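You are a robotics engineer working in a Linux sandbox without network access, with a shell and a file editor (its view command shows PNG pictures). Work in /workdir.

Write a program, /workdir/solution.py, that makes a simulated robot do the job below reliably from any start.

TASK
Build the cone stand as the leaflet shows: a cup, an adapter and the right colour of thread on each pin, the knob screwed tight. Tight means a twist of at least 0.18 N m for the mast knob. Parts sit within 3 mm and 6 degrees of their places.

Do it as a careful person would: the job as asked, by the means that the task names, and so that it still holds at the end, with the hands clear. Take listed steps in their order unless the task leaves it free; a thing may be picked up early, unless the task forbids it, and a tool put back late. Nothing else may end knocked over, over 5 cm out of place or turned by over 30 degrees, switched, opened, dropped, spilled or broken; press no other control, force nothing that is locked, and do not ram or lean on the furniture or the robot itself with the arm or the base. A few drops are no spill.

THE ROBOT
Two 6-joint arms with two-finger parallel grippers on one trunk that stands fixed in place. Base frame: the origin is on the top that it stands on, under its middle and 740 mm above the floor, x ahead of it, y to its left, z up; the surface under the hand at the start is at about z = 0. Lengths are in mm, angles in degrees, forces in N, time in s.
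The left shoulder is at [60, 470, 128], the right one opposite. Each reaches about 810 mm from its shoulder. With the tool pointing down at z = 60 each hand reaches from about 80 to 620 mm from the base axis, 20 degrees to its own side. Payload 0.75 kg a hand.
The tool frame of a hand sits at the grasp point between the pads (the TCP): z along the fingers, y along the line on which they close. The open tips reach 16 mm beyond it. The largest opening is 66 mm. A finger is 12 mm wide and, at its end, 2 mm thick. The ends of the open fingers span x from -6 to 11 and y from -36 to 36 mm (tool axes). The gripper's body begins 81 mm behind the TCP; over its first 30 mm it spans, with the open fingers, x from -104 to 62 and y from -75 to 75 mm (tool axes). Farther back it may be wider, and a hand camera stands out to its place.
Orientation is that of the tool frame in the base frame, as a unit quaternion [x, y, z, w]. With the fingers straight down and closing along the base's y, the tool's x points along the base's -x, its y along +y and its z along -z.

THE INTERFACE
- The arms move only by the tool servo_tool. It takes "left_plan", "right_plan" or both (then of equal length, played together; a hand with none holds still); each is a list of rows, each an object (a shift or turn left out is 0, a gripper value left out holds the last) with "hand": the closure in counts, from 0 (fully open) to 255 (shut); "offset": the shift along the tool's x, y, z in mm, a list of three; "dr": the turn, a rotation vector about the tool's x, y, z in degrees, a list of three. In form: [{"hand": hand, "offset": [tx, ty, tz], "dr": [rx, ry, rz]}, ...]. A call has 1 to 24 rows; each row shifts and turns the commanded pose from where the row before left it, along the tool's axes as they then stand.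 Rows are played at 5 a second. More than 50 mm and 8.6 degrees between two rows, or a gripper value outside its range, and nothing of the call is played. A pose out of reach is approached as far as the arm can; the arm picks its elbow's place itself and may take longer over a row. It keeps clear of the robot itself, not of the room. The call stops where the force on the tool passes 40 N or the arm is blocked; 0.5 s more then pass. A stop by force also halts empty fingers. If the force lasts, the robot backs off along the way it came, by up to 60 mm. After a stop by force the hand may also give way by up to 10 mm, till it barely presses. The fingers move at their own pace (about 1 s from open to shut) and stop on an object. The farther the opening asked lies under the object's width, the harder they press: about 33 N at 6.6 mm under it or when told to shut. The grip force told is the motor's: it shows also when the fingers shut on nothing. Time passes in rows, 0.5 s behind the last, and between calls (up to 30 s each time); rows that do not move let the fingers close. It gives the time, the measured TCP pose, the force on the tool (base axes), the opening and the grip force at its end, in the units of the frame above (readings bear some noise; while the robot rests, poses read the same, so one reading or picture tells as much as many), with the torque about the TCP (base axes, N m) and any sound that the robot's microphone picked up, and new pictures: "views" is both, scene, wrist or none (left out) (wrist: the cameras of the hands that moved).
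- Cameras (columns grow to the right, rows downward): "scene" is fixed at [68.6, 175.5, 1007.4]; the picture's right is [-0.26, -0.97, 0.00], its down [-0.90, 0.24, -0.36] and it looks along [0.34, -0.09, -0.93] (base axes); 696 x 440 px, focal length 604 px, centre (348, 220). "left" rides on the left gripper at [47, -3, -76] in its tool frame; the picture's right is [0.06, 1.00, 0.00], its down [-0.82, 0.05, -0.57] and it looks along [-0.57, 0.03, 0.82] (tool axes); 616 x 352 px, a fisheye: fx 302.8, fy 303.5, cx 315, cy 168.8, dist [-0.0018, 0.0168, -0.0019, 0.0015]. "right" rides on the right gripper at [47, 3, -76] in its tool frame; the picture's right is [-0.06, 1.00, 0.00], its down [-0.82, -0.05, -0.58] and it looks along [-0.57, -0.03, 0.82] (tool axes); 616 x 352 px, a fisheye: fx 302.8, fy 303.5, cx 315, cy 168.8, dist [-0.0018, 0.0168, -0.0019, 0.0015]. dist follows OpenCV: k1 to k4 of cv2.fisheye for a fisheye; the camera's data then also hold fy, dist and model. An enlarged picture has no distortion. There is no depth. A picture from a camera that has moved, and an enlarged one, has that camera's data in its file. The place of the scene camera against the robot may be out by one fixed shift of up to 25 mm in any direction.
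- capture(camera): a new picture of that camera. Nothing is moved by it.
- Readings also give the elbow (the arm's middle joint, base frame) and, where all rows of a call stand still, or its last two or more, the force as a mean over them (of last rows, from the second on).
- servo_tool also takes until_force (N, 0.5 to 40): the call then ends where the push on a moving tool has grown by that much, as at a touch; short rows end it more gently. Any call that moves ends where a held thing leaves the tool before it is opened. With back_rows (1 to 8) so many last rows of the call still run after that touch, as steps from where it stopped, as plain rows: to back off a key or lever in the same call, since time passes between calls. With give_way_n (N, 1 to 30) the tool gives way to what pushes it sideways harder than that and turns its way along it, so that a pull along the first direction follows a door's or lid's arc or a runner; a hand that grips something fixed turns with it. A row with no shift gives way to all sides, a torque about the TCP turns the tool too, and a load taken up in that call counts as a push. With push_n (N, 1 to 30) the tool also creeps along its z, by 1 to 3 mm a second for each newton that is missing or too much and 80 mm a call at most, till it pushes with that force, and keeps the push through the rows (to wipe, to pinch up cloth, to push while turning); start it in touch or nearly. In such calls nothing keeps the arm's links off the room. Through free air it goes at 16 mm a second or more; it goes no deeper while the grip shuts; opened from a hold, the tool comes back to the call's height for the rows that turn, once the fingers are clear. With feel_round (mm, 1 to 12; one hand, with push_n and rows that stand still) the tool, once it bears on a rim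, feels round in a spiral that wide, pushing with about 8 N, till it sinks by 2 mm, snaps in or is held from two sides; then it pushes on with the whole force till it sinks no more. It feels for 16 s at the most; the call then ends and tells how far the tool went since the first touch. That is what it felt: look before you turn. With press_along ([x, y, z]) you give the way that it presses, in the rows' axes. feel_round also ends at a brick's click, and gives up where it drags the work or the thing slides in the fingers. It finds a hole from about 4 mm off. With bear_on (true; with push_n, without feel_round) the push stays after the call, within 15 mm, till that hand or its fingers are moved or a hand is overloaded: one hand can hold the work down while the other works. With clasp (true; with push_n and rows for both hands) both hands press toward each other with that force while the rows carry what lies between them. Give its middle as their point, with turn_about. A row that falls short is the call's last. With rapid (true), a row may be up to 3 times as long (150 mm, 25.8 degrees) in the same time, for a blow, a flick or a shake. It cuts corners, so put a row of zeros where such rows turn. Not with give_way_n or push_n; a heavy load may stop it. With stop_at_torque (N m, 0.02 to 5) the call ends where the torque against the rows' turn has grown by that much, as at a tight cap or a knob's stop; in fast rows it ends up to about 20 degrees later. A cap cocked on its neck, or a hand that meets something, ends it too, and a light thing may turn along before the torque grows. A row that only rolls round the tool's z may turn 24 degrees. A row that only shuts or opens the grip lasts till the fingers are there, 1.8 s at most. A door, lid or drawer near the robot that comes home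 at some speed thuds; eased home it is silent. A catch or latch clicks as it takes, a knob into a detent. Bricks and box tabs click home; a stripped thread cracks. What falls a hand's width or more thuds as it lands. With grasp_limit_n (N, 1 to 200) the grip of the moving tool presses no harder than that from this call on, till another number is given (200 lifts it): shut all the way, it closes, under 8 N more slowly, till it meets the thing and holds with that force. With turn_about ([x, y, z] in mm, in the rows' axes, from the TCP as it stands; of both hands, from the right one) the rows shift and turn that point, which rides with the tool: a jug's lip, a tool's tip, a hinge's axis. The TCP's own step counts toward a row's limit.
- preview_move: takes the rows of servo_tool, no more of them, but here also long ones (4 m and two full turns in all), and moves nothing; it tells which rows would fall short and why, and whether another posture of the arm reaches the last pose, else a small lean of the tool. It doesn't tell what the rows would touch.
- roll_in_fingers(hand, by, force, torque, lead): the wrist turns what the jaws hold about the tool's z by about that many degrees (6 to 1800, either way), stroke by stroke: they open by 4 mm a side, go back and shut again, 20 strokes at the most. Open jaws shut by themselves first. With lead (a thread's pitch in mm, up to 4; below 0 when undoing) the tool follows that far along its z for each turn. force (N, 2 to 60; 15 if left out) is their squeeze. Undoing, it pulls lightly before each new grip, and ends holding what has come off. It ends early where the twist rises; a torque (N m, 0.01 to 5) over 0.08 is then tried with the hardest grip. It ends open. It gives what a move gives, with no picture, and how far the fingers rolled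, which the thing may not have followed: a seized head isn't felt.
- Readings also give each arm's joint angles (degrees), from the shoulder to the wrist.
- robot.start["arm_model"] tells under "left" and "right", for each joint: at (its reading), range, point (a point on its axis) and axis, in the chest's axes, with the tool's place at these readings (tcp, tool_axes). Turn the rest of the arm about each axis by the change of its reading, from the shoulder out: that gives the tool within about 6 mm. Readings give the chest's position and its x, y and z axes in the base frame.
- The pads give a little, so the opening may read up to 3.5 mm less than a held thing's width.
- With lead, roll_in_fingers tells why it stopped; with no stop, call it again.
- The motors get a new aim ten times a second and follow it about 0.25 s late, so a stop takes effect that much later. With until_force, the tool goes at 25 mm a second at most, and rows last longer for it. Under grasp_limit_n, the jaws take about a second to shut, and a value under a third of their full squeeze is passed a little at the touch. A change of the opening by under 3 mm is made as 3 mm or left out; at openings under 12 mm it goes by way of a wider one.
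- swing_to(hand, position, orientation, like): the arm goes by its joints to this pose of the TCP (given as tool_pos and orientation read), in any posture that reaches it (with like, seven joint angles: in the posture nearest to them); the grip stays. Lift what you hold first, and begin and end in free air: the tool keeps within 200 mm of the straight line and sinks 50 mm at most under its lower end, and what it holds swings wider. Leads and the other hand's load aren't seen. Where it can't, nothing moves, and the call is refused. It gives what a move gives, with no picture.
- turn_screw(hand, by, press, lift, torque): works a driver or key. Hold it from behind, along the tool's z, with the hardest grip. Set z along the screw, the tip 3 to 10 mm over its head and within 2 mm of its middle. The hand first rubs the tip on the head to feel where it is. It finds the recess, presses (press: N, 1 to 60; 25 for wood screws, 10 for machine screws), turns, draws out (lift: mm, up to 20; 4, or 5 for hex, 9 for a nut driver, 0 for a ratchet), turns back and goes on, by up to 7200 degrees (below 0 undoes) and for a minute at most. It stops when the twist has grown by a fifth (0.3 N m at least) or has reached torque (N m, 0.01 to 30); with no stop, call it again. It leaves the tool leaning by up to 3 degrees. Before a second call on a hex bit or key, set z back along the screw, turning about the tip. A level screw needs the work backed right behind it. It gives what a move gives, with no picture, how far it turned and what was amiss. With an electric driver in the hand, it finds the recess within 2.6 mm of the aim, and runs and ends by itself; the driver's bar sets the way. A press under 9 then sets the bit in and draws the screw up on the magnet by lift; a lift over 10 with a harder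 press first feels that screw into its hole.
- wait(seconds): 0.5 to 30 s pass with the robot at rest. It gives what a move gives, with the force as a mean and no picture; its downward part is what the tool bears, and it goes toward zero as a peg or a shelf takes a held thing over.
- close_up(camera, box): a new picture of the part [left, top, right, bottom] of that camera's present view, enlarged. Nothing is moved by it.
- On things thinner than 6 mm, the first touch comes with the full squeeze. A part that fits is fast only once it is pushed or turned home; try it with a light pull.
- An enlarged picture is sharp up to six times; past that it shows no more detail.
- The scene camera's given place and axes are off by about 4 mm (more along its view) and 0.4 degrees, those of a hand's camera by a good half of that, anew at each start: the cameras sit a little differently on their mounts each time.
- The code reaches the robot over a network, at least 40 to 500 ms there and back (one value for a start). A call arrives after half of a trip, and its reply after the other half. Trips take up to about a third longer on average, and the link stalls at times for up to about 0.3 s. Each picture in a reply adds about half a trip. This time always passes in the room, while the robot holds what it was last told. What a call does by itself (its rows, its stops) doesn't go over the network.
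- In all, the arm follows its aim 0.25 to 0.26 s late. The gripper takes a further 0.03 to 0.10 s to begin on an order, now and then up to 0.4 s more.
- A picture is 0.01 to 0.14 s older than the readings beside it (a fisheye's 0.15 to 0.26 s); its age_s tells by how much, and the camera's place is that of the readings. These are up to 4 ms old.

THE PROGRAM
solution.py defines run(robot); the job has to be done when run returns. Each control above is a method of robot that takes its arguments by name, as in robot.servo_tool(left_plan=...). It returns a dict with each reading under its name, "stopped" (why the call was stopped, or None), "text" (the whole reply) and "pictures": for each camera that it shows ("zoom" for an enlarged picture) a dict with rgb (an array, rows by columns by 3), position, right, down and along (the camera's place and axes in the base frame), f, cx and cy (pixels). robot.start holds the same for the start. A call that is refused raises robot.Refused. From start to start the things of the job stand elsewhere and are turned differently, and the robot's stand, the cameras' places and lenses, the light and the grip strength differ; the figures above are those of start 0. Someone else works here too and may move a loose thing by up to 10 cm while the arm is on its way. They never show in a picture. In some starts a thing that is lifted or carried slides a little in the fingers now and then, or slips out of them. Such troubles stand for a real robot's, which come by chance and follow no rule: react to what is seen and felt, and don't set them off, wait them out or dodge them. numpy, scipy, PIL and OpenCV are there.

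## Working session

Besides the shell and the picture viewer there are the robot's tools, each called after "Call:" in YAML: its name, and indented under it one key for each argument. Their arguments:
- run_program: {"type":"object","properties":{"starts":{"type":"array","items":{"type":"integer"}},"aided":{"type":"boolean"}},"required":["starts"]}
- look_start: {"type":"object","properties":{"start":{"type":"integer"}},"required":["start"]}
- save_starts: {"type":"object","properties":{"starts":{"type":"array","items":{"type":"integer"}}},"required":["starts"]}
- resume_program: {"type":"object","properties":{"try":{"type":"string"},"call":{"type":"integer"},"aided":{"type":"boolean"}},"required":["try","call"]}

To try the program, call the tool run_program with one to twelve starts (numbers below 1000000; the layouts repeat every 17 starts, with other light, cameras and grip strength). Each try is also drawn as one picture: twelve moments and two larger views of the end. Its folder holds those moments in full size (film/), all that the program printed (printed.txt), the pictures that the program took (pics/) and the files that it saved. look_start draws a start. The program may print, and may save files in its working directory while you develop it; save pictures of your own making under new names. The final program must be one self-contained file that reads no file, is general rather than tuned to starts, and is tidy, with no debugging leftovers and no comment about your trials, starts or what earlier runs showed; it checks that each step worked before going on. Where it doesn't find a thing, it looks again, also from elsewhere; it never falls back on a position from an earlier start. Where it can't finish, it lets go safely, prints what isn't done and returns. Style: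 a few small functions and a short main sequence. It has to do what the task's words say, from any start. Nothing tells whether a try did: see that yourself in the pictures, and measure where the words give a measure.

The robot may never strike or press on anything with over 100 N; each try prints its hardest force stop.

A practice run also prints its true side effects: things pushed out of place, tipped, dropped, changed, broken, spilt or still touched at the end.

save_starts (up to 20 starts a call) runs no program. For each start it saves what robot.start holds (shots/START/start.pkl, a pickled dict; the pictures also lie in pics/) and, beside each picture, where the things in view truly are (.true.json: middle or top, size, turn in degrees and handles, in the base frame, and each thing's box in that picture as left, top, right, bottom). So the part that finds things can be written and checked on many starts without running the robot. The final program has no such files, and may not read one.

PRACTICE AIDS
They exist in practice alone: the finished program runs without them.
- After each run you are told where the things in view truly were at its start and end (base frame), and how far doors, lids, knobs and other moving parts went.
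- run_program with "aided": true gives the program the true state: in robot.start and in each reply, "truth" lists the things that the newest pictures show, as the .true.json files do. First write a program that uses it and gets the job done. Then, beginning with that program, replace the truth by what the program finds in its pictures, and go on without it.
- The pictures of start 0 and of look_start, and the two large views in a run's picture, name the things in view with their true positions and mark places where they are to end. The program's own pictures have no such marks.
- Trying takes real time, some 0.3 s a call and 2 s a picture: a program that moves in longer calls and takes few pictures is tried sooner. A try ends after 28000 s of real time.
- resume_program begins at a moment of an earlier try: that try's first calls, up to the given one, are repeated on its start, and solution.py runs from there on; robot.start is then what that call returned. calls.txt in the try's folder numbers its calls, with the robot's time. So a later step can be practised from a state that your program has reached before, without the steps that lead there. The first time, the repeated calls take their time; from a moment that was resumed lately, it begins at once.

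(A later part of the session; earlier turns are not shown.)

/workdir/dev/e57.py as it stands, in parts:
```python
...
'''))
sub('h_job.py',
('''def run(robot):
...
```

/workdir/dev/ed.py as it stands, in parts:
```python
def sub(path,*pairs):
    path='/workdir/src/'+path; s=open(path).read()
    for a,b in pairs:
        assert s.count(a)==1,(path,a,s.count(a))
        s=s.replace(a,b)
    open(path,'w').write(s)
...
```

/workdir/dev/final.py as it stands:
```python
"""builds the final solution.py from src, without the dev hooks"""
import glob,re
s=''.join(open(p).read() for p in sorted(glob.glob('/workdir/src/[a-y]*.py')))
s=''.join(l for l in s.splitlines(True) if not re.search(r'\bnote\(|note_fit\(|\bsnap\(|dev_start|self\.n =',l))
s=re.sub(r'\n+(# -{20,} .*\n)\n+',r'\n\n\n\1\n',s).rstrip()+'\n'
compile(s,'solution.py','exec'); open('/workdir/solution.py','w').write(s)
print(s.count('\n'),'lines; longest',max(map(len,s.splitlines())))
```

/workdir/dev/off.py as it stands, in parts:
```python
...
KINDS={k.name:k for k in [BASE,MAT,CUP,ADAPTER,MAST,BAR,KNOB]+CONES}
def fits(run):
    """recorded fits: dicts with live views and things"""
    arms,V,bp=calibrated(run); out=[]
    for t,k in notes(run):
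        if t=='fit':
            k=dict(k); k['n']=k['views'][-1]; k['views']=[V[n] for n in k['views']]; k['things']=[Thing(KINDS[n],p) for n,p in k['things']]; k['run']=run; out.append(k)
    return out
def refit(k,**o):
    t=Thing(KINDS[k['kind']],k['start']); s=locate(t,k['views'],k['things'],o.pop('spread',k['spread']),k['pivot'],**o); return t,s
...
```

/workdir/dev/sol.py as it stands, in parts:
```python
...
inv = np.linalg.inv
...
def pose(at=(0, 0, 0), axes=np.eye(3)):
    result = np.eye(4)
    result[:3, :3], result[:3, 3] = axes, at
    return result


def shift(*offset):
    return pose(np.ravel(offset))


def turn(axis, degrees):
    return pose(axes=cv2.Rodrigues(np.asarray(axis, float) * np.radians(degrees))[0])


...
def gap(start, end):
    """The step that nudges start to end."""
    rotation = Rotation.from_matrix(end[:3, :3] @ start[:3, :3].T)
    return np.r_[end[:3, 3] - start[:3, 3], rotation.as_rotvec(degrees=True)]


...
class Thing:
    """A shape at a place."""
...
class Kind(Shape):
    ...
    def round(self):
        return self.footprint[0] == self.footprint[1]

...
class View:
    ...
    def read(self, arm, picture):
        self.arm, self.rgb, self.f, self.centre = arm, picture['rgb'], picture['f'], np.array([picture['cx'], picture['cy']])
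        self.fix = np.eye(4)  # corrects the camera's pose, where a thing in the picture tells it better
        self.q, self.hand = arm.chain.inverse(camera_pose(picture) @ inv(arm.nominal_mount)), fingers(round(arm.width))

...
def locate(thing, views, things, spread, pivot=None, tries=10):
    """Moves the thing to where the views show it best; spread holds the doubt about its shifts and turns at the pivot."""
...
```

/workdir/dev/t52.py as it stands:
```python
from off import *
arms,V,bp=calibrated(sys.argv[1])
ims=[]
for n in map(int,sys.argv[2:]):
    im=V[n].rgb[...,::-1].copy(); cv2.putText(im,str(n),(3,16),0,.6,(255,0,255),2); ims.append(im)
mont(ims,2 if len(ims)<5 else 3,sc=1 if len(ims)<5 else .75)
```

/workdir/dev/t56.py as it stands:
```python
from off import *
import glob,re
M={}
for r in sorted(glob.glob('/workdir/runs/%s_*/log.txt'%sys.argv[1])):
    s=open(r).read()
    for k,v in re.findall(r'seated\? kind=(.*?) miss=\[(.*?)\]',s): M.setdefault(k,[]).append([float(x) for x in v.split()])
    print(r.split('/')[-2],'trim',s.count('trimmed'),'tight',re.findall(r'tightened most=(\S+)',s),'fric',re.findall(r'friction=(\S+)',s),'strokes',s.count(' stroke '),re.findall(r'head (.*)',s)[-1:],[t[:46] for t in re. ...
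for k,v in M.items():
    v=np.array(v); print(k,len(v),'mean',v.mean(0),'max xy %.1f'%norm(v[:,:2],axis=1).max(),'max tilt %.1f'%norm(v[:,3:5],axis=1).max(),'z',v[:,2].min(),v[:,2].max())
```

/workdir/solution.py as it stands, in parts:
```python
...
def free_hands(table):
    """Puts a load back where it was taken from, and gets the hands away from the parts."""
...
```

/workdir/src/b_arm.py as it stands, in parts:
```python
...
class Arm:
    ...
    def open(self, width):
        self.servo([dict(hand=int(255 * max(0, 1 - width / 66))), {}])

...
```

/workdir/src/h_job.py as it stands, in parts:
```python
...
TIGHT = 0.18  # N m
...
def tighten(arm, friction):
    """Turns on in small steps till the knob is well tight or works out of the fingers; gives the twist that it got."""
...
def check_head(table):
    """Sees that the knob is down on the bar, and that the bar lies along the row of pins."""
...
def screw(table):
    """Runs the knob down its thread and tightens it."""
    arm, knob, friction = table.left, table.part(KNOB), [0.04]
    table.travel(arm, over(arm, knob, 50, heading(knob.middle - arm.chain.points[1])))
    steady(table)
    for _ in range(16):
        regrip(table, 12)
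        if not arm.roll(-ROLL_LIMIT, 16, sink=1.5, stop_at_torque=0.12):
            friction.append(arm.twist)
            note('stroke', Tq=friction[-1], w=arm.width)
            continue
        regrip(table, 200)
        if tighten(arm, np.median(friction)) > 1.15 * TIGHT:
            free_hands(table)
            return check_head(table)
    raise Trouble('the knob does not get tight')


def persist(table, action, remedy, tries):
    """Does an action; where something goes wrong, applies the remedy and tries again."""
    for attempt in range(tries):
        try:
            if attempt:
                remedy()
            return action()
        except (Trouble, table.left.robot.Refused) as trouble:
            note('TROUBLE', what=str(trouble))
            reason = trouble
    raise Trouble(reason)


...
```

```bash
cd /workdir/dev; python t56.py 036; python - <<'E'
import glob,re,numpy as np
S={}
for r in glob.glob('/workdir/runs/03[56]_*/log.txt'):
    for n,why,kind,s in re.findall(r'(\d+)   fit (\S+) (.*?) score=(\S+)',open(r).read()):
        if why!='detect': S.setdefault((why,kind.split()[-1]),[]).append((float(s),r.split('/')[-2][9:],n))
for k,v in sorted(S.items()): v.sort(); print(k,len(v),'median %.2f'%v[len(v)//2][0],' '.join('%.2f@%s:%s'%x for x in v[:4]))
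E
```

```text
036_start123456 trim 15 tight ['0.27'] fric ['0.05'] strokes 6 ['score=0.60 lift=-0.13 skew=-1.34'] ['322 TROUBLE the red cone is not where it was']
036_start165 trim 18 tight ['0.28'] fric ['0.04'] strokes 6 ['score=0.72 lift=-0.15 skew=1.03'] ['125 TROUBLE the cup is not where it was', '224 TROUBLE row 8 (left hand): the held thing ']
036_start166 trim 15 tight ['0.28'] fric ['0.06'] strokes 6 ['score=0.72 lift=-0.22 skew=0.56'] []
036_start167 trim 16 tight ['0.28'] fric ['0.06'] strokes 6 ['score=0.62 lift=-0.10 skew=0.46'] ['377 TROUBLE the blue cone is not where it was']
036_start168 trim 18 tight ['0.25'] fric ['0.05'] strokes 7 ['score=0.61 lift=-0.11 skew=-1.23'] []
036_start169 trim 16 tight ['0.28'] fric ['0.04'] strokes 6 ['score=0.62 lift=-0.24 skew=-1.07'] ['308 TROUBLE the yellow cone is not where it wa']
036_start2312 trim 16 tight ['0.27'] fric ['0.06'] strokes 6 ['score=0.64 lift=-0.18 skew=-0.17'] ['199 TROUBLE row 8 (left hand): the held thing ', '296 TROUBLE row 5 (left hand): the held thing ']
036_start40017 trim 15 tight ['0.28'] fric ['0.06'] strokes 6 ['score=0.66 lift=-0.10 skew=-1.53'] ['149 TROUBLE the fingers did not get the cup']
036_start500005 trim 16 tight ['0.31'] fric ['0.04'] strokes 6 ['score=0.72 lift=0.01 skew=-0.22'] ['184 TROUBLE the adapter is not where it was', '357 TROUBLE the yellow cone is not in the fing', '369 TROUBLE a part did not stay where it was p']
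036_start654321 trim 18 tight ['0.29'] fric ['0.04'] strokes 6 ['score=0.72 lift=-0.20 skew=0.72'] []
036_start77777 trim 16 tight ['0.27'] fric ['0.06'] strokes 6 ['score=0.70 lift=-0.11 skew=-0.89'] ['73 TROUBLE row 12 (left hand): the held thing ']
036_start999999 trim 16 tight ['0.27'] fric ['0.05'] strokes 6 ['score=0.68 lift=-0.17 skew=-0.44'] ['115 TROUBLE the fingers did not get the cup']
cup 48 mean [ 0.14 -0.06 -0.06 -0.11 -0.11  0.  ] max xy 1.0 max tilt 0.5 z -0.51 0.42
adapter 48 mean [ 0.2   0.02  0.28 -0.13 -0.21  0.  ] max xy 1.1 max tilt 0.4 z -0.15 0.78
red cone 12 mean [ 0.25  0.03  1.03 -0.06 -0.17 -0.17] max xy 1.3 max tilt 0.5 z 0.75 1.4
yellow cone 12 mean [ 0.31  0.1   0.96 -0.11 -0.24 -0.07] max xy 1.5 max tilt 0.5 z 0.69 1.5
green cone 12 mean [ 0.32 -0.35  0.6  -0.06 -0.1  -0.24] max xy 1.6 max tilt 0.3 z 0.13 0.93
blue cone 12 mean [ 0.35 -0.56  0.48 -0.   -0.07 -0.42] max xy 1.6 max tilt 0.4 z 0.15 0.97
mast 12 mean [ 0.03  0.17  0.02  0.04  0.07 -0.17] max xy 1.6 max tilt 0.8 z -1.27 0.81
bar 12 mean [ 0.24  0.04  0.57  0.28 -0.07  0.01] max xy 1.3 max tilt 1.0 z 0.21 1.81
knob 12 mean [-0.27 -0.55  4.91 -0.61 -0.19 -0.02] max xy 2.3 max tilt 2.0 z 1.42 5.95
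('adopt', 'adapter') 5 median 0.91 0.89@165:239 0.89@2312:214 0.91@161:173 0.91@2312:311
('adopt', 'cone') 6 median 0.91 0.87@123456:335 0.90@167:390 0.91@160:319 0.91@162:327
('adopt', 'cup') 9 median 0.91 0.88@999999:130 0.90@154:132 0.90@159:139 0.91@153:126
('aim', 'base') 289 median 0.91 0.73@163:224 0.75@159:249 0.75@163:378 0.77@159:381
('anchor', 'None') 62 median 0.82 0.52@160:441 0.52@162:445 0.64@162:466 0.66@161:399
('anchor', 'bar') 102 median 0.90 0.83@156:523 0.84@159:501 0.85@153:550 0.85@153:550
('anchor', 'base') 62 median 0.79 0.42@159:433 0.45@163:439 0.63@166:426 0.64@161:399
('anchor', 'mast') 166 median 0.81 0.71@153:513 0.73@153:513 0.73@157:494 0.74@158:483
('check_head', 'bar') 24 median 0.91 0.83@160:649 0.89@163:628 0.89@166:691 0.90@157:646
('check_head', 'knob') 24 median 0.68 0.60@123456:643 0.60@154:698 0.61@162:672 0.61@168:761
('gauge', 'adapter') 99 median 0.87 0.54@168:256 0.55@168:256 0.66@77777:275 0.67@153:265
('gauge', 'bar') 33 median 0.84 0.76@161:428 0.76@161:450 0.77@163:464 0.80@162:494
('gauge', 'cone') 147 median 0.81 0.00@123456:287 0.00@155:299 0.00@155:299 0.00@158:279
('gauge', 'cup') 96 median 0.76 0.68@160:140 0.69@153:71 0.69@40017:128 0.69@77777:100
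('gauge', 'knob') 35 median 0.79 0.68@167:514 0.74@160:505 0.74@40017:504 0.74@654321:539
('gauge', 'mast') 31 median 0.78 0.74@123456:458 0.74@165:523 0.74@166:422 0.74@654321:413
('seated', 'adapter') 96 median 0.89 0.82@155:204 0.83@168:242 0.84@154:205 0.84@156:223
('seated', 'bar') 24 median 0.93 0.87@169:515 0.90@159:481 0.90@166:499 0.91@155:510
('seated', 'cone') 96 median 0.90 0.78@163:387 0.83@153:385 0.83@159:391 0.84@163:421
('seated', 'cup') 96 median 0.87 0.80@168:163 0.81@165:187 0.82@154:107 0.82@166:107
('seated', 'knob') 24 median 0.81 0.66@169:551 0.70@160:524 0.75@77777:561 0.77@156:542
('seated', 'mast') 24 median 0.84 0.76@161:413 0.77@123456:472 0.79@155:470 0.80@165:538
('sight', 'adapter') 105 median 0.91 0.00@161:162 0.00@500005:184 0.66@154:258 0.77@154:231
('sight', 'bar') 24 median 0.95 0.94@156:470 0.94@169:472 0.95@123456:479 0.95@153:497
('sight', 'cone') 184 median 0.89 0.06@123456:322 0.07@167:377 0.08@169:308 0.30@500005:369
('sight', 'cup') 105 median 0.90 0.06@165:125 0.08@153:115 0.82@154:159 0.82@167:113
('sight', 'knob') 219 median 0.81 0.73@155:593 0.73@156:618 0.73@157:609 0.73@166:610
('sight', 'mast') 24 median 0.91 0.75@157:405 0.75@158:434 0.82@155:434 0.85@166:412
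('witness', 'bar') 33 median 0.89 0.67@164:499 0.73@158:483 0.73@168:512 0.77@169:487
('witness', 'knob') 34 median 0.68 0.54@77777:550 0.57@155:530 0.58@168:588 0.59@161:488
('witness', 'mast') 31 median 0.85 0.76@161:399 0.76@162:445 0.77@166:426 0.79@154:438
```

```bash
cd /workdir/dev; grep -B8 -A12 "357 TROUBLE" ../runs/036_start500005/log.txt | grep -v "fit detect" | cut -c1-210; grep -h -B4 -A3 "gauge.*score=0.00" ../runs/036_start123456/log.txt ../runs/035_start158/log.txt | cut -c1-200; python t52.py 036_start500005 357 369; cp /tmp/m.png /tmp/a.png; python t52.py 036_start123456 287; python - <<'E'
import cv2,numpy as np
a,b=cv2.imread('/tmp/a.png'),cv2.imread('/tmp/m.png'); m=np.hstack([a,b[:,:b.shape[1]//2]]); cv2.imwrite('/tmp/m.png',cv2.resize(m,None,fx=.7,fy=.7,interpolation=cv2.INTER_AREA))
E
```

```text
345   fit seated red cone score=0.91 tries=2 moved=[-0.28  0.82  0.76 -0.04 -0.1  -0.07]
345 seated? kind=red cone miss=[-0.28  0.82  0.76 -0.04 -0.1  -0.07]
345 snap fitted=9
345 plan kind=yellow cone side=left cost=3.87 grasp=[ -5.     0.    48.66   0.   150.     0.  ] start=[428.04 -71.47   8.54   0.16  -0.13 -31.53] end=[368.9  198.71  24.     0.     0.   -15.38]
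349   fit sight yellow cone score=0.87 tries=2 moved=[ 0.07 -0.    0.56 -0.35 -0.22 -0.62]
353 shut miss=[-0.57  0.41  0.94 -0.15  0.03  0.03] width=34.90 force=13.90
357   fit gauge yellow cone score=0.32 tries=10 moved=[ 0.6  -0.09  0.26  0.42  0.41 -0.26]
357   fit gauge yellow cone score=0.33 tries=10 moved=[-1.03 -0.31 -0.43  0.56  2.15 -0.37]
357 TROUBLE what=the yellow cone is not in the fingers as it should be
363   fit gauge yellow cone score=0.31 tries=10 moved=[-3.84 -0.54  2.39  0.25 -4.9  -0.15]
363   fit gauge yellow cone score=0.36 tries=10 moved=[-3.57 -1.24  4.88  1.66 -1.89 -0.89]
369   fit sight yellow cone score=0.30 tries=10 moved=[-2.66 -2.85 -4.13  0.4   0.64 -0.22]
369 TROUBLE what=a part did not stay where it was put
379 detect kind=yellow cone place=[446.  -84.   44.7] score=0.91 middle=[445.63 -86.85  42.11] z=[-0.  0.  1.] clear=0.35
382   fit adopt yellow cone score=0.91 tries=2 moved=[-0.3   0.26  1.95  0.56 -0.28 -0.26]
382 refound kind=yellow cone middle=[445.63 -86.85  42.11] z=[-0.  0.  1.]
382 plan kind=yellow cone side=left cost=4.18 grasp=[ -5.     0.    48.66   0.   150.     0.  ] start=[445.63 -86.95   8.41  -0.15  -0.11 -60.54] end=[368.9  198.71  24.     0.     0.   -15.38]
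388   fit sight yellow cone score=0.82 tries=2 moved=[ 0.58 -0.25  0.7  -0.18 -0.23 -0.56]
392 shut miss=[-1.24  0.16 -0.45  0.21  0.32 -0.33] width=34.40 force=14.10
396   fit gauge yellow cone score=0.84 tries=2 moved=[ 1.49  0.08 -0.26 -0.07  0.86 -0.17]
397   fit aim base score=0.96 tries=2 moved=[0.31 0.32 0.   0.   0.   0.01]
271 plan kind=red cone side=right cost=22.79 grasp=[-6.43  0.   32.34  0.   40.    0.  ] start=[ 548.92 -135.38   21.51    6.79   95.72   -5.85] end=[226.26   3.74  29.19  37.11  89.59 -34.  ]
277   fit sight red cone score=0.84 tries=2 moved=[ 0.79  0.72  0.24 -0.23 -1.15 -1.11]
282 shut miss=[-0.09  0.61  2.04  0.12 -0.01  0.03] width=35.80 force=12.90
287   fit gauge red cone score=0.41 tries=10 moved=[ 0.21  0.06  0.34 -0.   -1.7   0.03]
287   fit gauge red cone score=0.00 tries=10 moved=[ 0.  0.  0.  0.  0. -0.]
293   fit sight red cone score=0.85 tries=2 moved=[-0.05  0.41 -0.8  -0.16  0.02 -0.18]
293 plan kind=red cone side=right cost=27.84 grasp=[   8.19    0.     45.74   -0.   -125.     -0.  ] start=[226.39   5.2   28.54 105.82 -44.07  96.94] end=[ 170.  -60.    0.   -0.   -0. -150.]
299   fit sight red cone score=0.88 tries=2 moved=[-0.26 -0.59 -0.56 -0.67 -0.11  0.21]
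--
261 snap fitted=8
261 plan kind=red cone side=right cost=17.77 grasp=[-6.43  0.   32.34  0.   40.    0.  ] start=[ 570.35 -138.07   20.91   -7.06   95.63    6.61] end=[ 203.44    2.93   21.19  130.15    5.68 -119.26]
267   fit sight red cone score=0.84 tries=2 moved=[ 0.78  0.24  0.43  0.04 -1.01 -0.77]
273 shut miss=[ 0.31  0.77  1.19  0.03 -0.34  0.32] width=35.40 force=13.80
279   fit gauge red cone score=0.00 tries=10 moved=[-0.  0.  0. -0. -0. -0.]
279   fit gauge red cone score=0.00 tries=10 moved=[-0.  0.  0. -0. -0. -0.]
285   fit sight red cone score=0.84 tries=2 moved=[ 0.66  0.17  0.38 -0.06 -0.15  0.21]
285 plan kind=red cone side=right cost=73.01 grasp=[  12.22    0.     44.45   -0.   -110.     -0.  ] start=[203.37   2.78  21.16  28.63 -91.44 -18.59] end=[283.03   6.97  14.01  19.91 -11.49 148.57]
291   fit sight red cone score=0.85 tries=2 moved=[ 0.41  1.41 -0.55  0.62  0.74  0.06]
```

View /tmp/m.png

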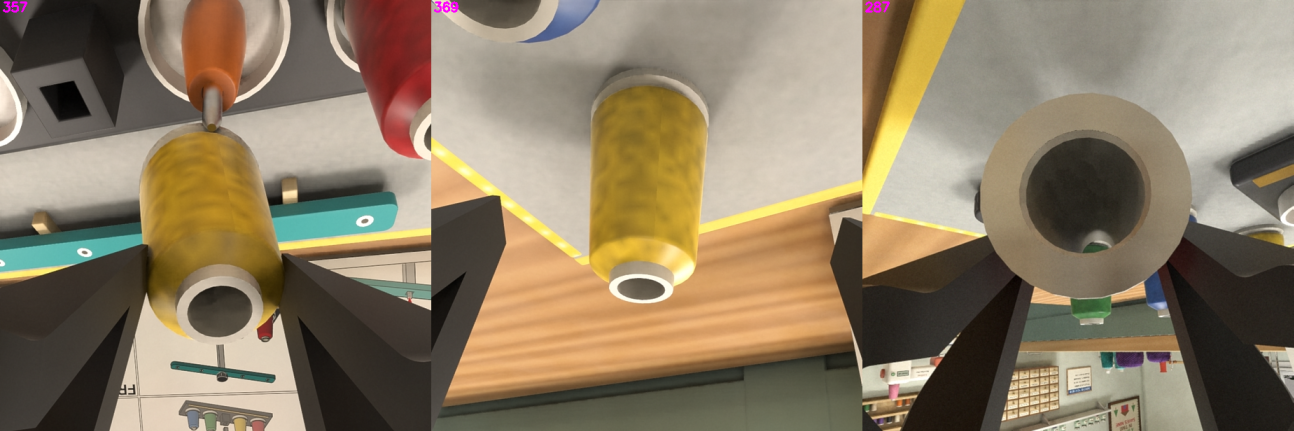

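```bash
cd /workdir/dev; cat > t57.py <<'E'
from off import *
import sol,glob,re; sol.note_fit=lambda *a,**k: None
for r in sorted(glob.glob('/workdir/runs/03[1256]_*/log.txt')):
    run=r.split('/')[-2]; ns=[int(n) for n,s in re.findall(r'(\d+)   fit gauge .*? score=(\S+)',open(r).read()) if 0.05<float(s)<0.6]
    if not ns: continue
    for k in fits(run):
        if k['why']=='gauge' and k['n'] in ns and k['spread'][0]>3:
            s='%s %d %s was %.2f %s'%(run,k['n'],k['kind'],k['score'],gap(inv(k['pivot'])@k['start'],inv(k['pivot'])@k['end']))
            for sp,tr in ((8,1,10,2,12,2),10),((8,1,10,2,12,2),25):
                t,sc=refit(k,spread=sp,tries=tr); s+=' | %.2f %s'%(sc,gap(inv(k['pivot'])@k['start'],inv(k['pivot'])@t.pose).round(0))
            print(s,flush=True)
E
python t57.py
```

```text
031_start131 501 green cone was 0.25 [-14.75  -0.5   -1.84   1.14 -17.95   0.2 ] | 0.50 [-0.  1. 20. -0.  2.  0.] | 0.80 [-0.  1. 22.  0. -0.  0.]
031_start133 326 green cone was 0.60 [-1.04  0.96 -0.25  0.1  -1.07 -0.14] | 0.61 [-1.  1. -0.  0. -1. -0.] | 0.61 [-1.  1. -0.  0. -1. -0.]
031_start134 221 adapter was 0.51 [ 0.2   0.28  0.17 -0.01 -0.28  0.01] | 0.51 [ 0.  0.  0. -0. -0.  0.] | 0.51 [ 0.  0.  0. -0. -0.  0.]
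031_start140 461 knob was 0.83 [ 0.44 -1.14 -1.9  -2.21 13.65  1.02] | 0.58 [ 0. -1. -2. -2. 13.  1.] | 0.83 [ 0. -1. -2. -2. 14.  1.]
032_start134 263 adapter was 0.58 [-0.11  0.41  0.35 -0.22 -0.26  0.09] | 0.58 [-0.  0.  0. -0. -0.  0.] | 0.58 [-0.  0.  0. -0. -0.  0.]
036_start123456 287 red cone was 0.00 [ 0.  0.  0.  0.  0. -0.] | 0.34 [-0.  1. -1.  1. -6.  1.] | 0.34 [-0.  1. -1.  1. -6.  1.]
036_start168 256 adapter was 0.54 [-0.1   0.19  0.06  0.15 -0.23 -0.04] | 0.54 [-0.  0.  0.  0. -0. -0.] | 0.55 [-0.  0.  0.  0. -0. -0.]
036_start500005 357 yellow cone was 0.33 [-1.03 -0.31 -0.43  0.56  2.15 -0.37] | 0.33 [-6. -1.  7.  1. -9. -1.] | 0.35 [-17.  -1.   5.  -0. -10.   0.]
036_start500005 363 yellow cone was 0.36 [-3.57 -1.24  4.88  1.66 -1.89 -0.89] | 0.38 [-4. -1.  5.  2. -2. -1.] | 0.38 [-4. -1.  5.  2. -2. -1.]
```

```bash
cd /workdir/dev; cat > t58.py <<'E'
from off import *
import sol,glob,re; sol.note_fit=lambda *a,**k: None
for run,ns in (('031_start131',[501]),('036_start500005',[357,363]),('036_start123456',[287]),('036_start168',[256]),('031_start140',[461])):
    for k in fits(run):
        if k['why']=='gauge' and k['n'] in ns and k['spread'][0]>3:
            s='%s %d %s'%(run,k['n'],k['kind']); tz=k['pivot'][:3,2]
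            for d in 0,10,20,30:
                t=Thing(KINDS[k['kind']],shift(tz*d)@k['start']); sc=locate(t,k['views'],[],k['spread'],k['pivot'])
                s+=' | %.2f %s'%(sc,gap(inv(k['pivot'])@k['start'],inv(k['pivot'])@t.pose).round(0).astype(int))
            print(s,flush=True)
E
python t58.py; grep -A14 "^501 " ../runs/031_start131/log.txt | grep -v "fit detect" | cut -c1-170 | head -14
```

```text
031_start131 501 green cone | 0.25 [-15  -1  -2   1 -18   0] | 0.77 [ 0  1 22  0  0  0] | 0.83 [-1  1 22  0 -1  0] | 0.81 [ 0  1 22  0  0  0]
036_start500005 357 yellow cone | 0.33 [-1  0  0  1  2  0] | 0.39 [ 1 -2  6  2 13 -1] | 0.36 [ -9  -4  21   3 -11  -1] | 0.38 [-10  -3  33   3 -10  -2]
036_start500005 363 yellow cone | 0.36 [-4 -1  5  2 -2 -1] | 0.38 [-3 -1  5  1 -2 -1] | 0.33 [ -9  -4  22   3 -10  -1] | 0.29 [-11  -4  35   3  -7  -2]
036_start123456 287 red cone | 0.00 [0 0 0 0 0 0] | 0.10 [ 5  0 14  0 -1  0] | 0.13 [ 1  0 20  0  2  0] | 0.11 [-3  0 29  0 -1  0]
036_start168 256 adapter | 0.54 [0 0 0 0 0 0] | 0.43 [-1  0  3  0  6  0] | 0.36 [-7  1  6 -2 -3  0] | 0.13 [-11  -2  25   1 -10   1]
031_start140 461 knob | 0.83 [ 0 -1 -2 -2 14  1] | 0.45 [-3 -1  4  1  4  0] | 0.30 [-13  -1  18   1 -18   0] | 0.22 [-18   1  25  -1 -17   0]
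501   fit gauge green cone score=0.22 tries=10 moved=[ 4.46 -1.41  0.77  1.27  4.76 -0.15]
501   fit gauge green cone score=0.25 tries=10 moved=[-14.75  -0.5   -1.84   1.14 -17.95   0.2 ]
507   fit sight green cone score=0.32 tries=10 moved=[ 0.82  1.21 -6.89 -0.66  0.18 -0.56]
507 TROUBLE what=a part did not stay where it was put
516 detect kind=green cone place=[173.  -57.   36.7] score=0.95 middle=[172.24 -56.57  34.38] z=[ 0. -0.  1.] clear=0.63
516 refound kind=green cone middle=[172.24 -56.57  34.38] z=[ 0. -0.  1.]
516 plan kind=green cone side=left cost=0.06 grasp=[ -0.   0.  50.   0. 180.   0.] start=[172.16 -56.55   0.68  -0.06   0.15 -71.85] end=[388.83  59.77  24.    -0.     0.
519   fit sight green cone score=0.91 tries=2 moved=[-0.25  1.34  0.28  0.92  0.26 -0.01]
523 shut miss=[-0.06 -1.3   0.3  -0.19 -0.03  0.  ] width=35.30 force=12.50
526   fit gauge green cone score=0.63 tries=10 moved=[-1.78  0.01  0.32 -0.14 -1.26  0.07]
527   fit aim base score=0.93 tries=2 moved=[-0.31  0.04 -0.   -0.    0.   -0.06]
531 trimmed at=[ 0.23  0.21 51.74] steps=[0.04 0.07]
532 dipped at=[-1.22  0.15 -4.82] force=[ 1.1 -0.9  0. ]
533 lowered level=38 at=[-0.08 -0.08 34.46] force=[ 2.5 -5.   0.5]
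```

```bash
cd /workdir/dev; cat > t58.py <<'E'
from off import *
import sol,glob,re; sol.note_fit=lambda *a,**k: None
for run,ns in (('036_start500005',[357,363]),):
    for k in fits(run):
        if k['why']=='gauge' and k['n'] in ns and k['spread'][0]>3:
            R=[]
            for d,x,a in itertools.product((0,10,20),(-12,0,12),(-40,-20,0,20,40)):
                t=Thing(KINDS[k['kind']],k['pivot']@shift(x,0,d)@turn(Y,a)@inv(k['pivot'])@k['start']); sc=locate(t,k['views'],[],k['spread'],k['pivot'],tries=1)
                R.append((sc,(d,x,a),gap(inv(k['pivot'])@k['start'],inv(k['pivot'])@t.pose).round(0).astype(int),gap(inv(k['pivot'])@k['start']@shift(0,0,40),inv(k['pivot'])@t.pose@shift(0,0,40)).round(0)[:3]))
            R.sort(key=lambda r:-r[0]); print(k['n'],*R[:5],sep='\n')
E
python t58.py
```

```text
357
(np.float64(0.8289473684210527), (20, 0, -20), array([-12,  -4,  22,   4, -24,  -2]), array([ 4., -1., 17.]))
(np.float64(0.5555555555555556), (10, 12, -40), array([-12,  -4,  21,   4, -25,  -1]), array([ 4., -1., 16.]))
(np.float64(0.5), (20, 12, -20), array([-13,  -4,  22,   3, -28,  -1]), array([ 6., -1., 17.]))
(np.float64(0.4032258064516129), (10, 0, -20), array([ -8,  -3,  15,   3, -12,  -1]), array([-0., -1., 12.]))
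(np.float64(0.3977272727272727), (20, 12, -40), array([-14,  -4,  19,   4, -36,   0]), array([10., -1., 14.]))
363
(np.float64(0.8026315789473685), (20, 0, -20), array([-13,  -4,  22,   4, -24,  -2]), array([ 3., -1., 17.]))
(np.float64(0.37209302325581395), (20, 12, -20), array([-14,  -3,  25,   2, -31,  -1]), array([ 7., -2., 19.]))
(np.float64(0.3707865168539326), (10, 12, -40), array([-14,  -4,  19,   4, -37,  -1]), array([10., -1., 14.]))
(np.float64(0.34831460674157305), (20, 12, -40), array([-15,  -4,  22,   3, -38,  -1]), array([11., -2., 18.]))
(np.float64(0.3253012048192771), (20, 0, -40), array([-19,  -2,  20,   1, -34,   0]), array([ 4., -1., 15.]))
```

```bash
cd /workdir/dev; cp -r ../src src_036; python final.py; grep -n -i "note\b\|note(\|DEV\b\|snap\|open(.*'[rwa]\|pickle\|truth\|/workdir\|print(" ../solution.py; python - <<'E'
import ast,collections
s=open('/workdir/solution.py').read(); T=ast.parse(s)
uses=collections.Counter()
for n in ast.walk(T):
    if isinstance(n,ast.Name) and isinstance(n.ctx,ast.Load): uses[n.id]+=1
    if isinstance(n,ast.Attribute) and isinstance(n.ctx,ast.Load): uses[n.attr]+=1
for n in ast.walk(T):
    if isinstance(n,(ast.FunctionDef,ast.ClassDef)) and not uses[n.name] and n.name!='__init__': print('unused def',n.name)
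    if isinstance(n,ast.Attribute) and isinstance(n.ctx,ast.Store) and not uses[n.attr]: print('unused attr',n.attr)
    if isinstance(n,ast.alias) and not uses[n.asname or n.name]: print('unused import',n.name)
    if isinstance(n,ast.FunctionDef):
        loads={m.id for m in ast.walk(n) if isinstance(m,ast.Name) and isinstance(m.ctx,ast.Load)}
        for m in ast.walk(n):
            name=m.id if isinstance(m,ast.Name) and isinstance(m.ctx,ast.Store) else m.arg if isinstance(m,ast.arg) else None
            if name and name not in loads and name not in('_','self'): print('unused local',n.name,name)
for n in T.body:
    if isinstance(n,ast.Assign):
        for m in ast.walk(n):
            if isinstance(m,ast.Name) and isinstance(m.ctx,ast.Store) and not uses[m.id]: print('unused global',m.id)
print(sorted(((n.end_lineno-n.lineno+1,n.name) for n in ast.walk(T) if isinstance(n,ast.FunctionDef)),reverse=True)[:6])
E
grep -n "#" ../solution.py | grep -v -- "-----" | sed 's/^\([0-9]*\):.*#/\1 #/' | cut -c1-140; tail -22 ../solution.py
```

```text
1445 lines; longest 138
1442:        print(f'Gave up, as {trouble}. Not done:', ', '.join(step[0].name for step in steps))
unused def run
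[(25, '__init__'), (23, 'detect'), (21, 'travel'), (20, 'pick'), (18, 'solve'), (18, 'inverse')]
84 # from the wrist to a held part
85 # how far the wrist is rolled either way
90 # the six of the seven listed joints that move
144 # the stand's place, the joints' zeros, the camera's place
145 # the robot's last reply, shared by the arms
147 # the commanded joint angles, while they are known
148 # the thing in the fingers, its pose in the tool frame, and where it lay
149 # Each joint rests behind its aim by: a constant + a share of its load + friction against its last motion.
442 # The gripper's body, its camera and the wrist, in the tool frame.
450 # Tints: mixes of red, green and blue in which a piece is brighter than what lies round it. ANY is brighter or darker.
452 # pins 1 to 4 along the base's x; its numbered strip lies toward -y
453 # Heights, each over the foot of its own part.
556 # What to keep clear of: the leaflet and the bins, in the mat's frame, and the camera's post, in the base frame.
559 # The wooden rests under the mast and the bar, in their frames.
584 # corrects the camera's pose, where a thing in the picture tells it better
731 # in sunlight the mat is as bright as a cup, but the cup's hole still shows
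742 # how large each of an arm's errors may be
743 # Looks for each arm's calibration: the point from the base's middle, the hand's yaw and tilt, the camera's distance.
748 # from a grasp, in the tool frame
749 # the cost of a pose that touches something
760 # the arm that is over the table, and things that are not where they were
1020 # how high a load waits over what it is to meet
1188 # N m
1424 # The leaflet's steps: the part, its seat's x and height on the base, and the height at which it meets its pin, socket or stud.
# The leaflet's steps: the part, its seat's x and height on the base, and the height at which it meets its pin, socket or stud.
STEPS = ([(CUP, x, PLATE_TOP, PIN_TOP) for x in PINS]
         + [(ADAPTER, x, PLATE_TOP + CUP_FLOOR, PIN_TOP) for x in PINS]
         + [(cone, x, PLATE_TOP + CUP_FLOOR, PIN_TOP) for cone, x in zip(CONES, PINS)]
         + [(MAST, 0, PLATE_TOP, SOCKET_TOP), (BAR, 0, PLATE_TOP + SHOULDER, PLATE_TOP + SHOULDER + 6.75),
            (KNOB, 0, PLATE_TOP + SHOULDER + BAR_TOP, PLATE_TOP + STUD_TOP)])


def run(robot):
    """Surveys the table, does the leaflet's steps and gets the hands clear."""
    table, steps = Table(robot), list(STEPS)
    try:
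        persist(table, table.survey, lambda: free_hands(table), 3)
        while steps:
            kind, x, z, mouth = steps[0]
            fit(table, kind, shift(x, 0, z), mouth - z)
            steps.pop(0)
    except (Trouble, robot.Refused) as trouble:
        print(f'Gave up, as {trouble}. Not done:', ', '.join(step[0].name for step in steps))
    for action in free_hands, lambda table: table.park(table.right), lambda table: table.park(table.left):
        with contextlib.suppress(Trouble, robot.Refused):
            action(table)
```

```bash
cd /workdir/dev; cat > e58.py <<'E'
from ed import *
sub('h_job.py',
("""        if tighten(arm, np.median(friction)) > 1.15 * TIGHT:
            free_hands(table)
            return check_head(table)
""","""        twist = tighten(arm, np.median(friction))
        if twist > 1.15 * TIGHT:
            free_hands(table)
            check_head(table)
            print(f'The knob is tight, at {twist:.2f} N m.')
            return
"""),
("""            reason = trouble
""","""            print(f'Setback: {trouble}.')
            reason = trouble
"""))
E
python e58.py; python final.py; (python replay.py 035_start160 > /tmp/b0 2>&1 & python replay.py 035_start162 > /tmp/b1 2>&1; wait); cat /tmp/b0 /tmp/b1; cp ../solution.py final_037.py; md5sum ../solution.py
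```

```text
1449 lines; longest 138
Setback: the fingers did not get the cup.
Setback: a part did not stay where it was put.
The knob is tight, at 0.26 N m.
035_start160 d29679f4 657 of 657 worst 0.041520493233647926 77s
Setback: a move was stopped: stopped in row 7 (left hand): the held thing left the tool; the commanded pose is now the measured one.
The knob is tight, at 0.28 N m.
035_start162 e7533054 680 of 680 worst 2.111154155142792 76s
0f547b6815f28b39daeb06ebe56b5fa9  ../solution.py
```

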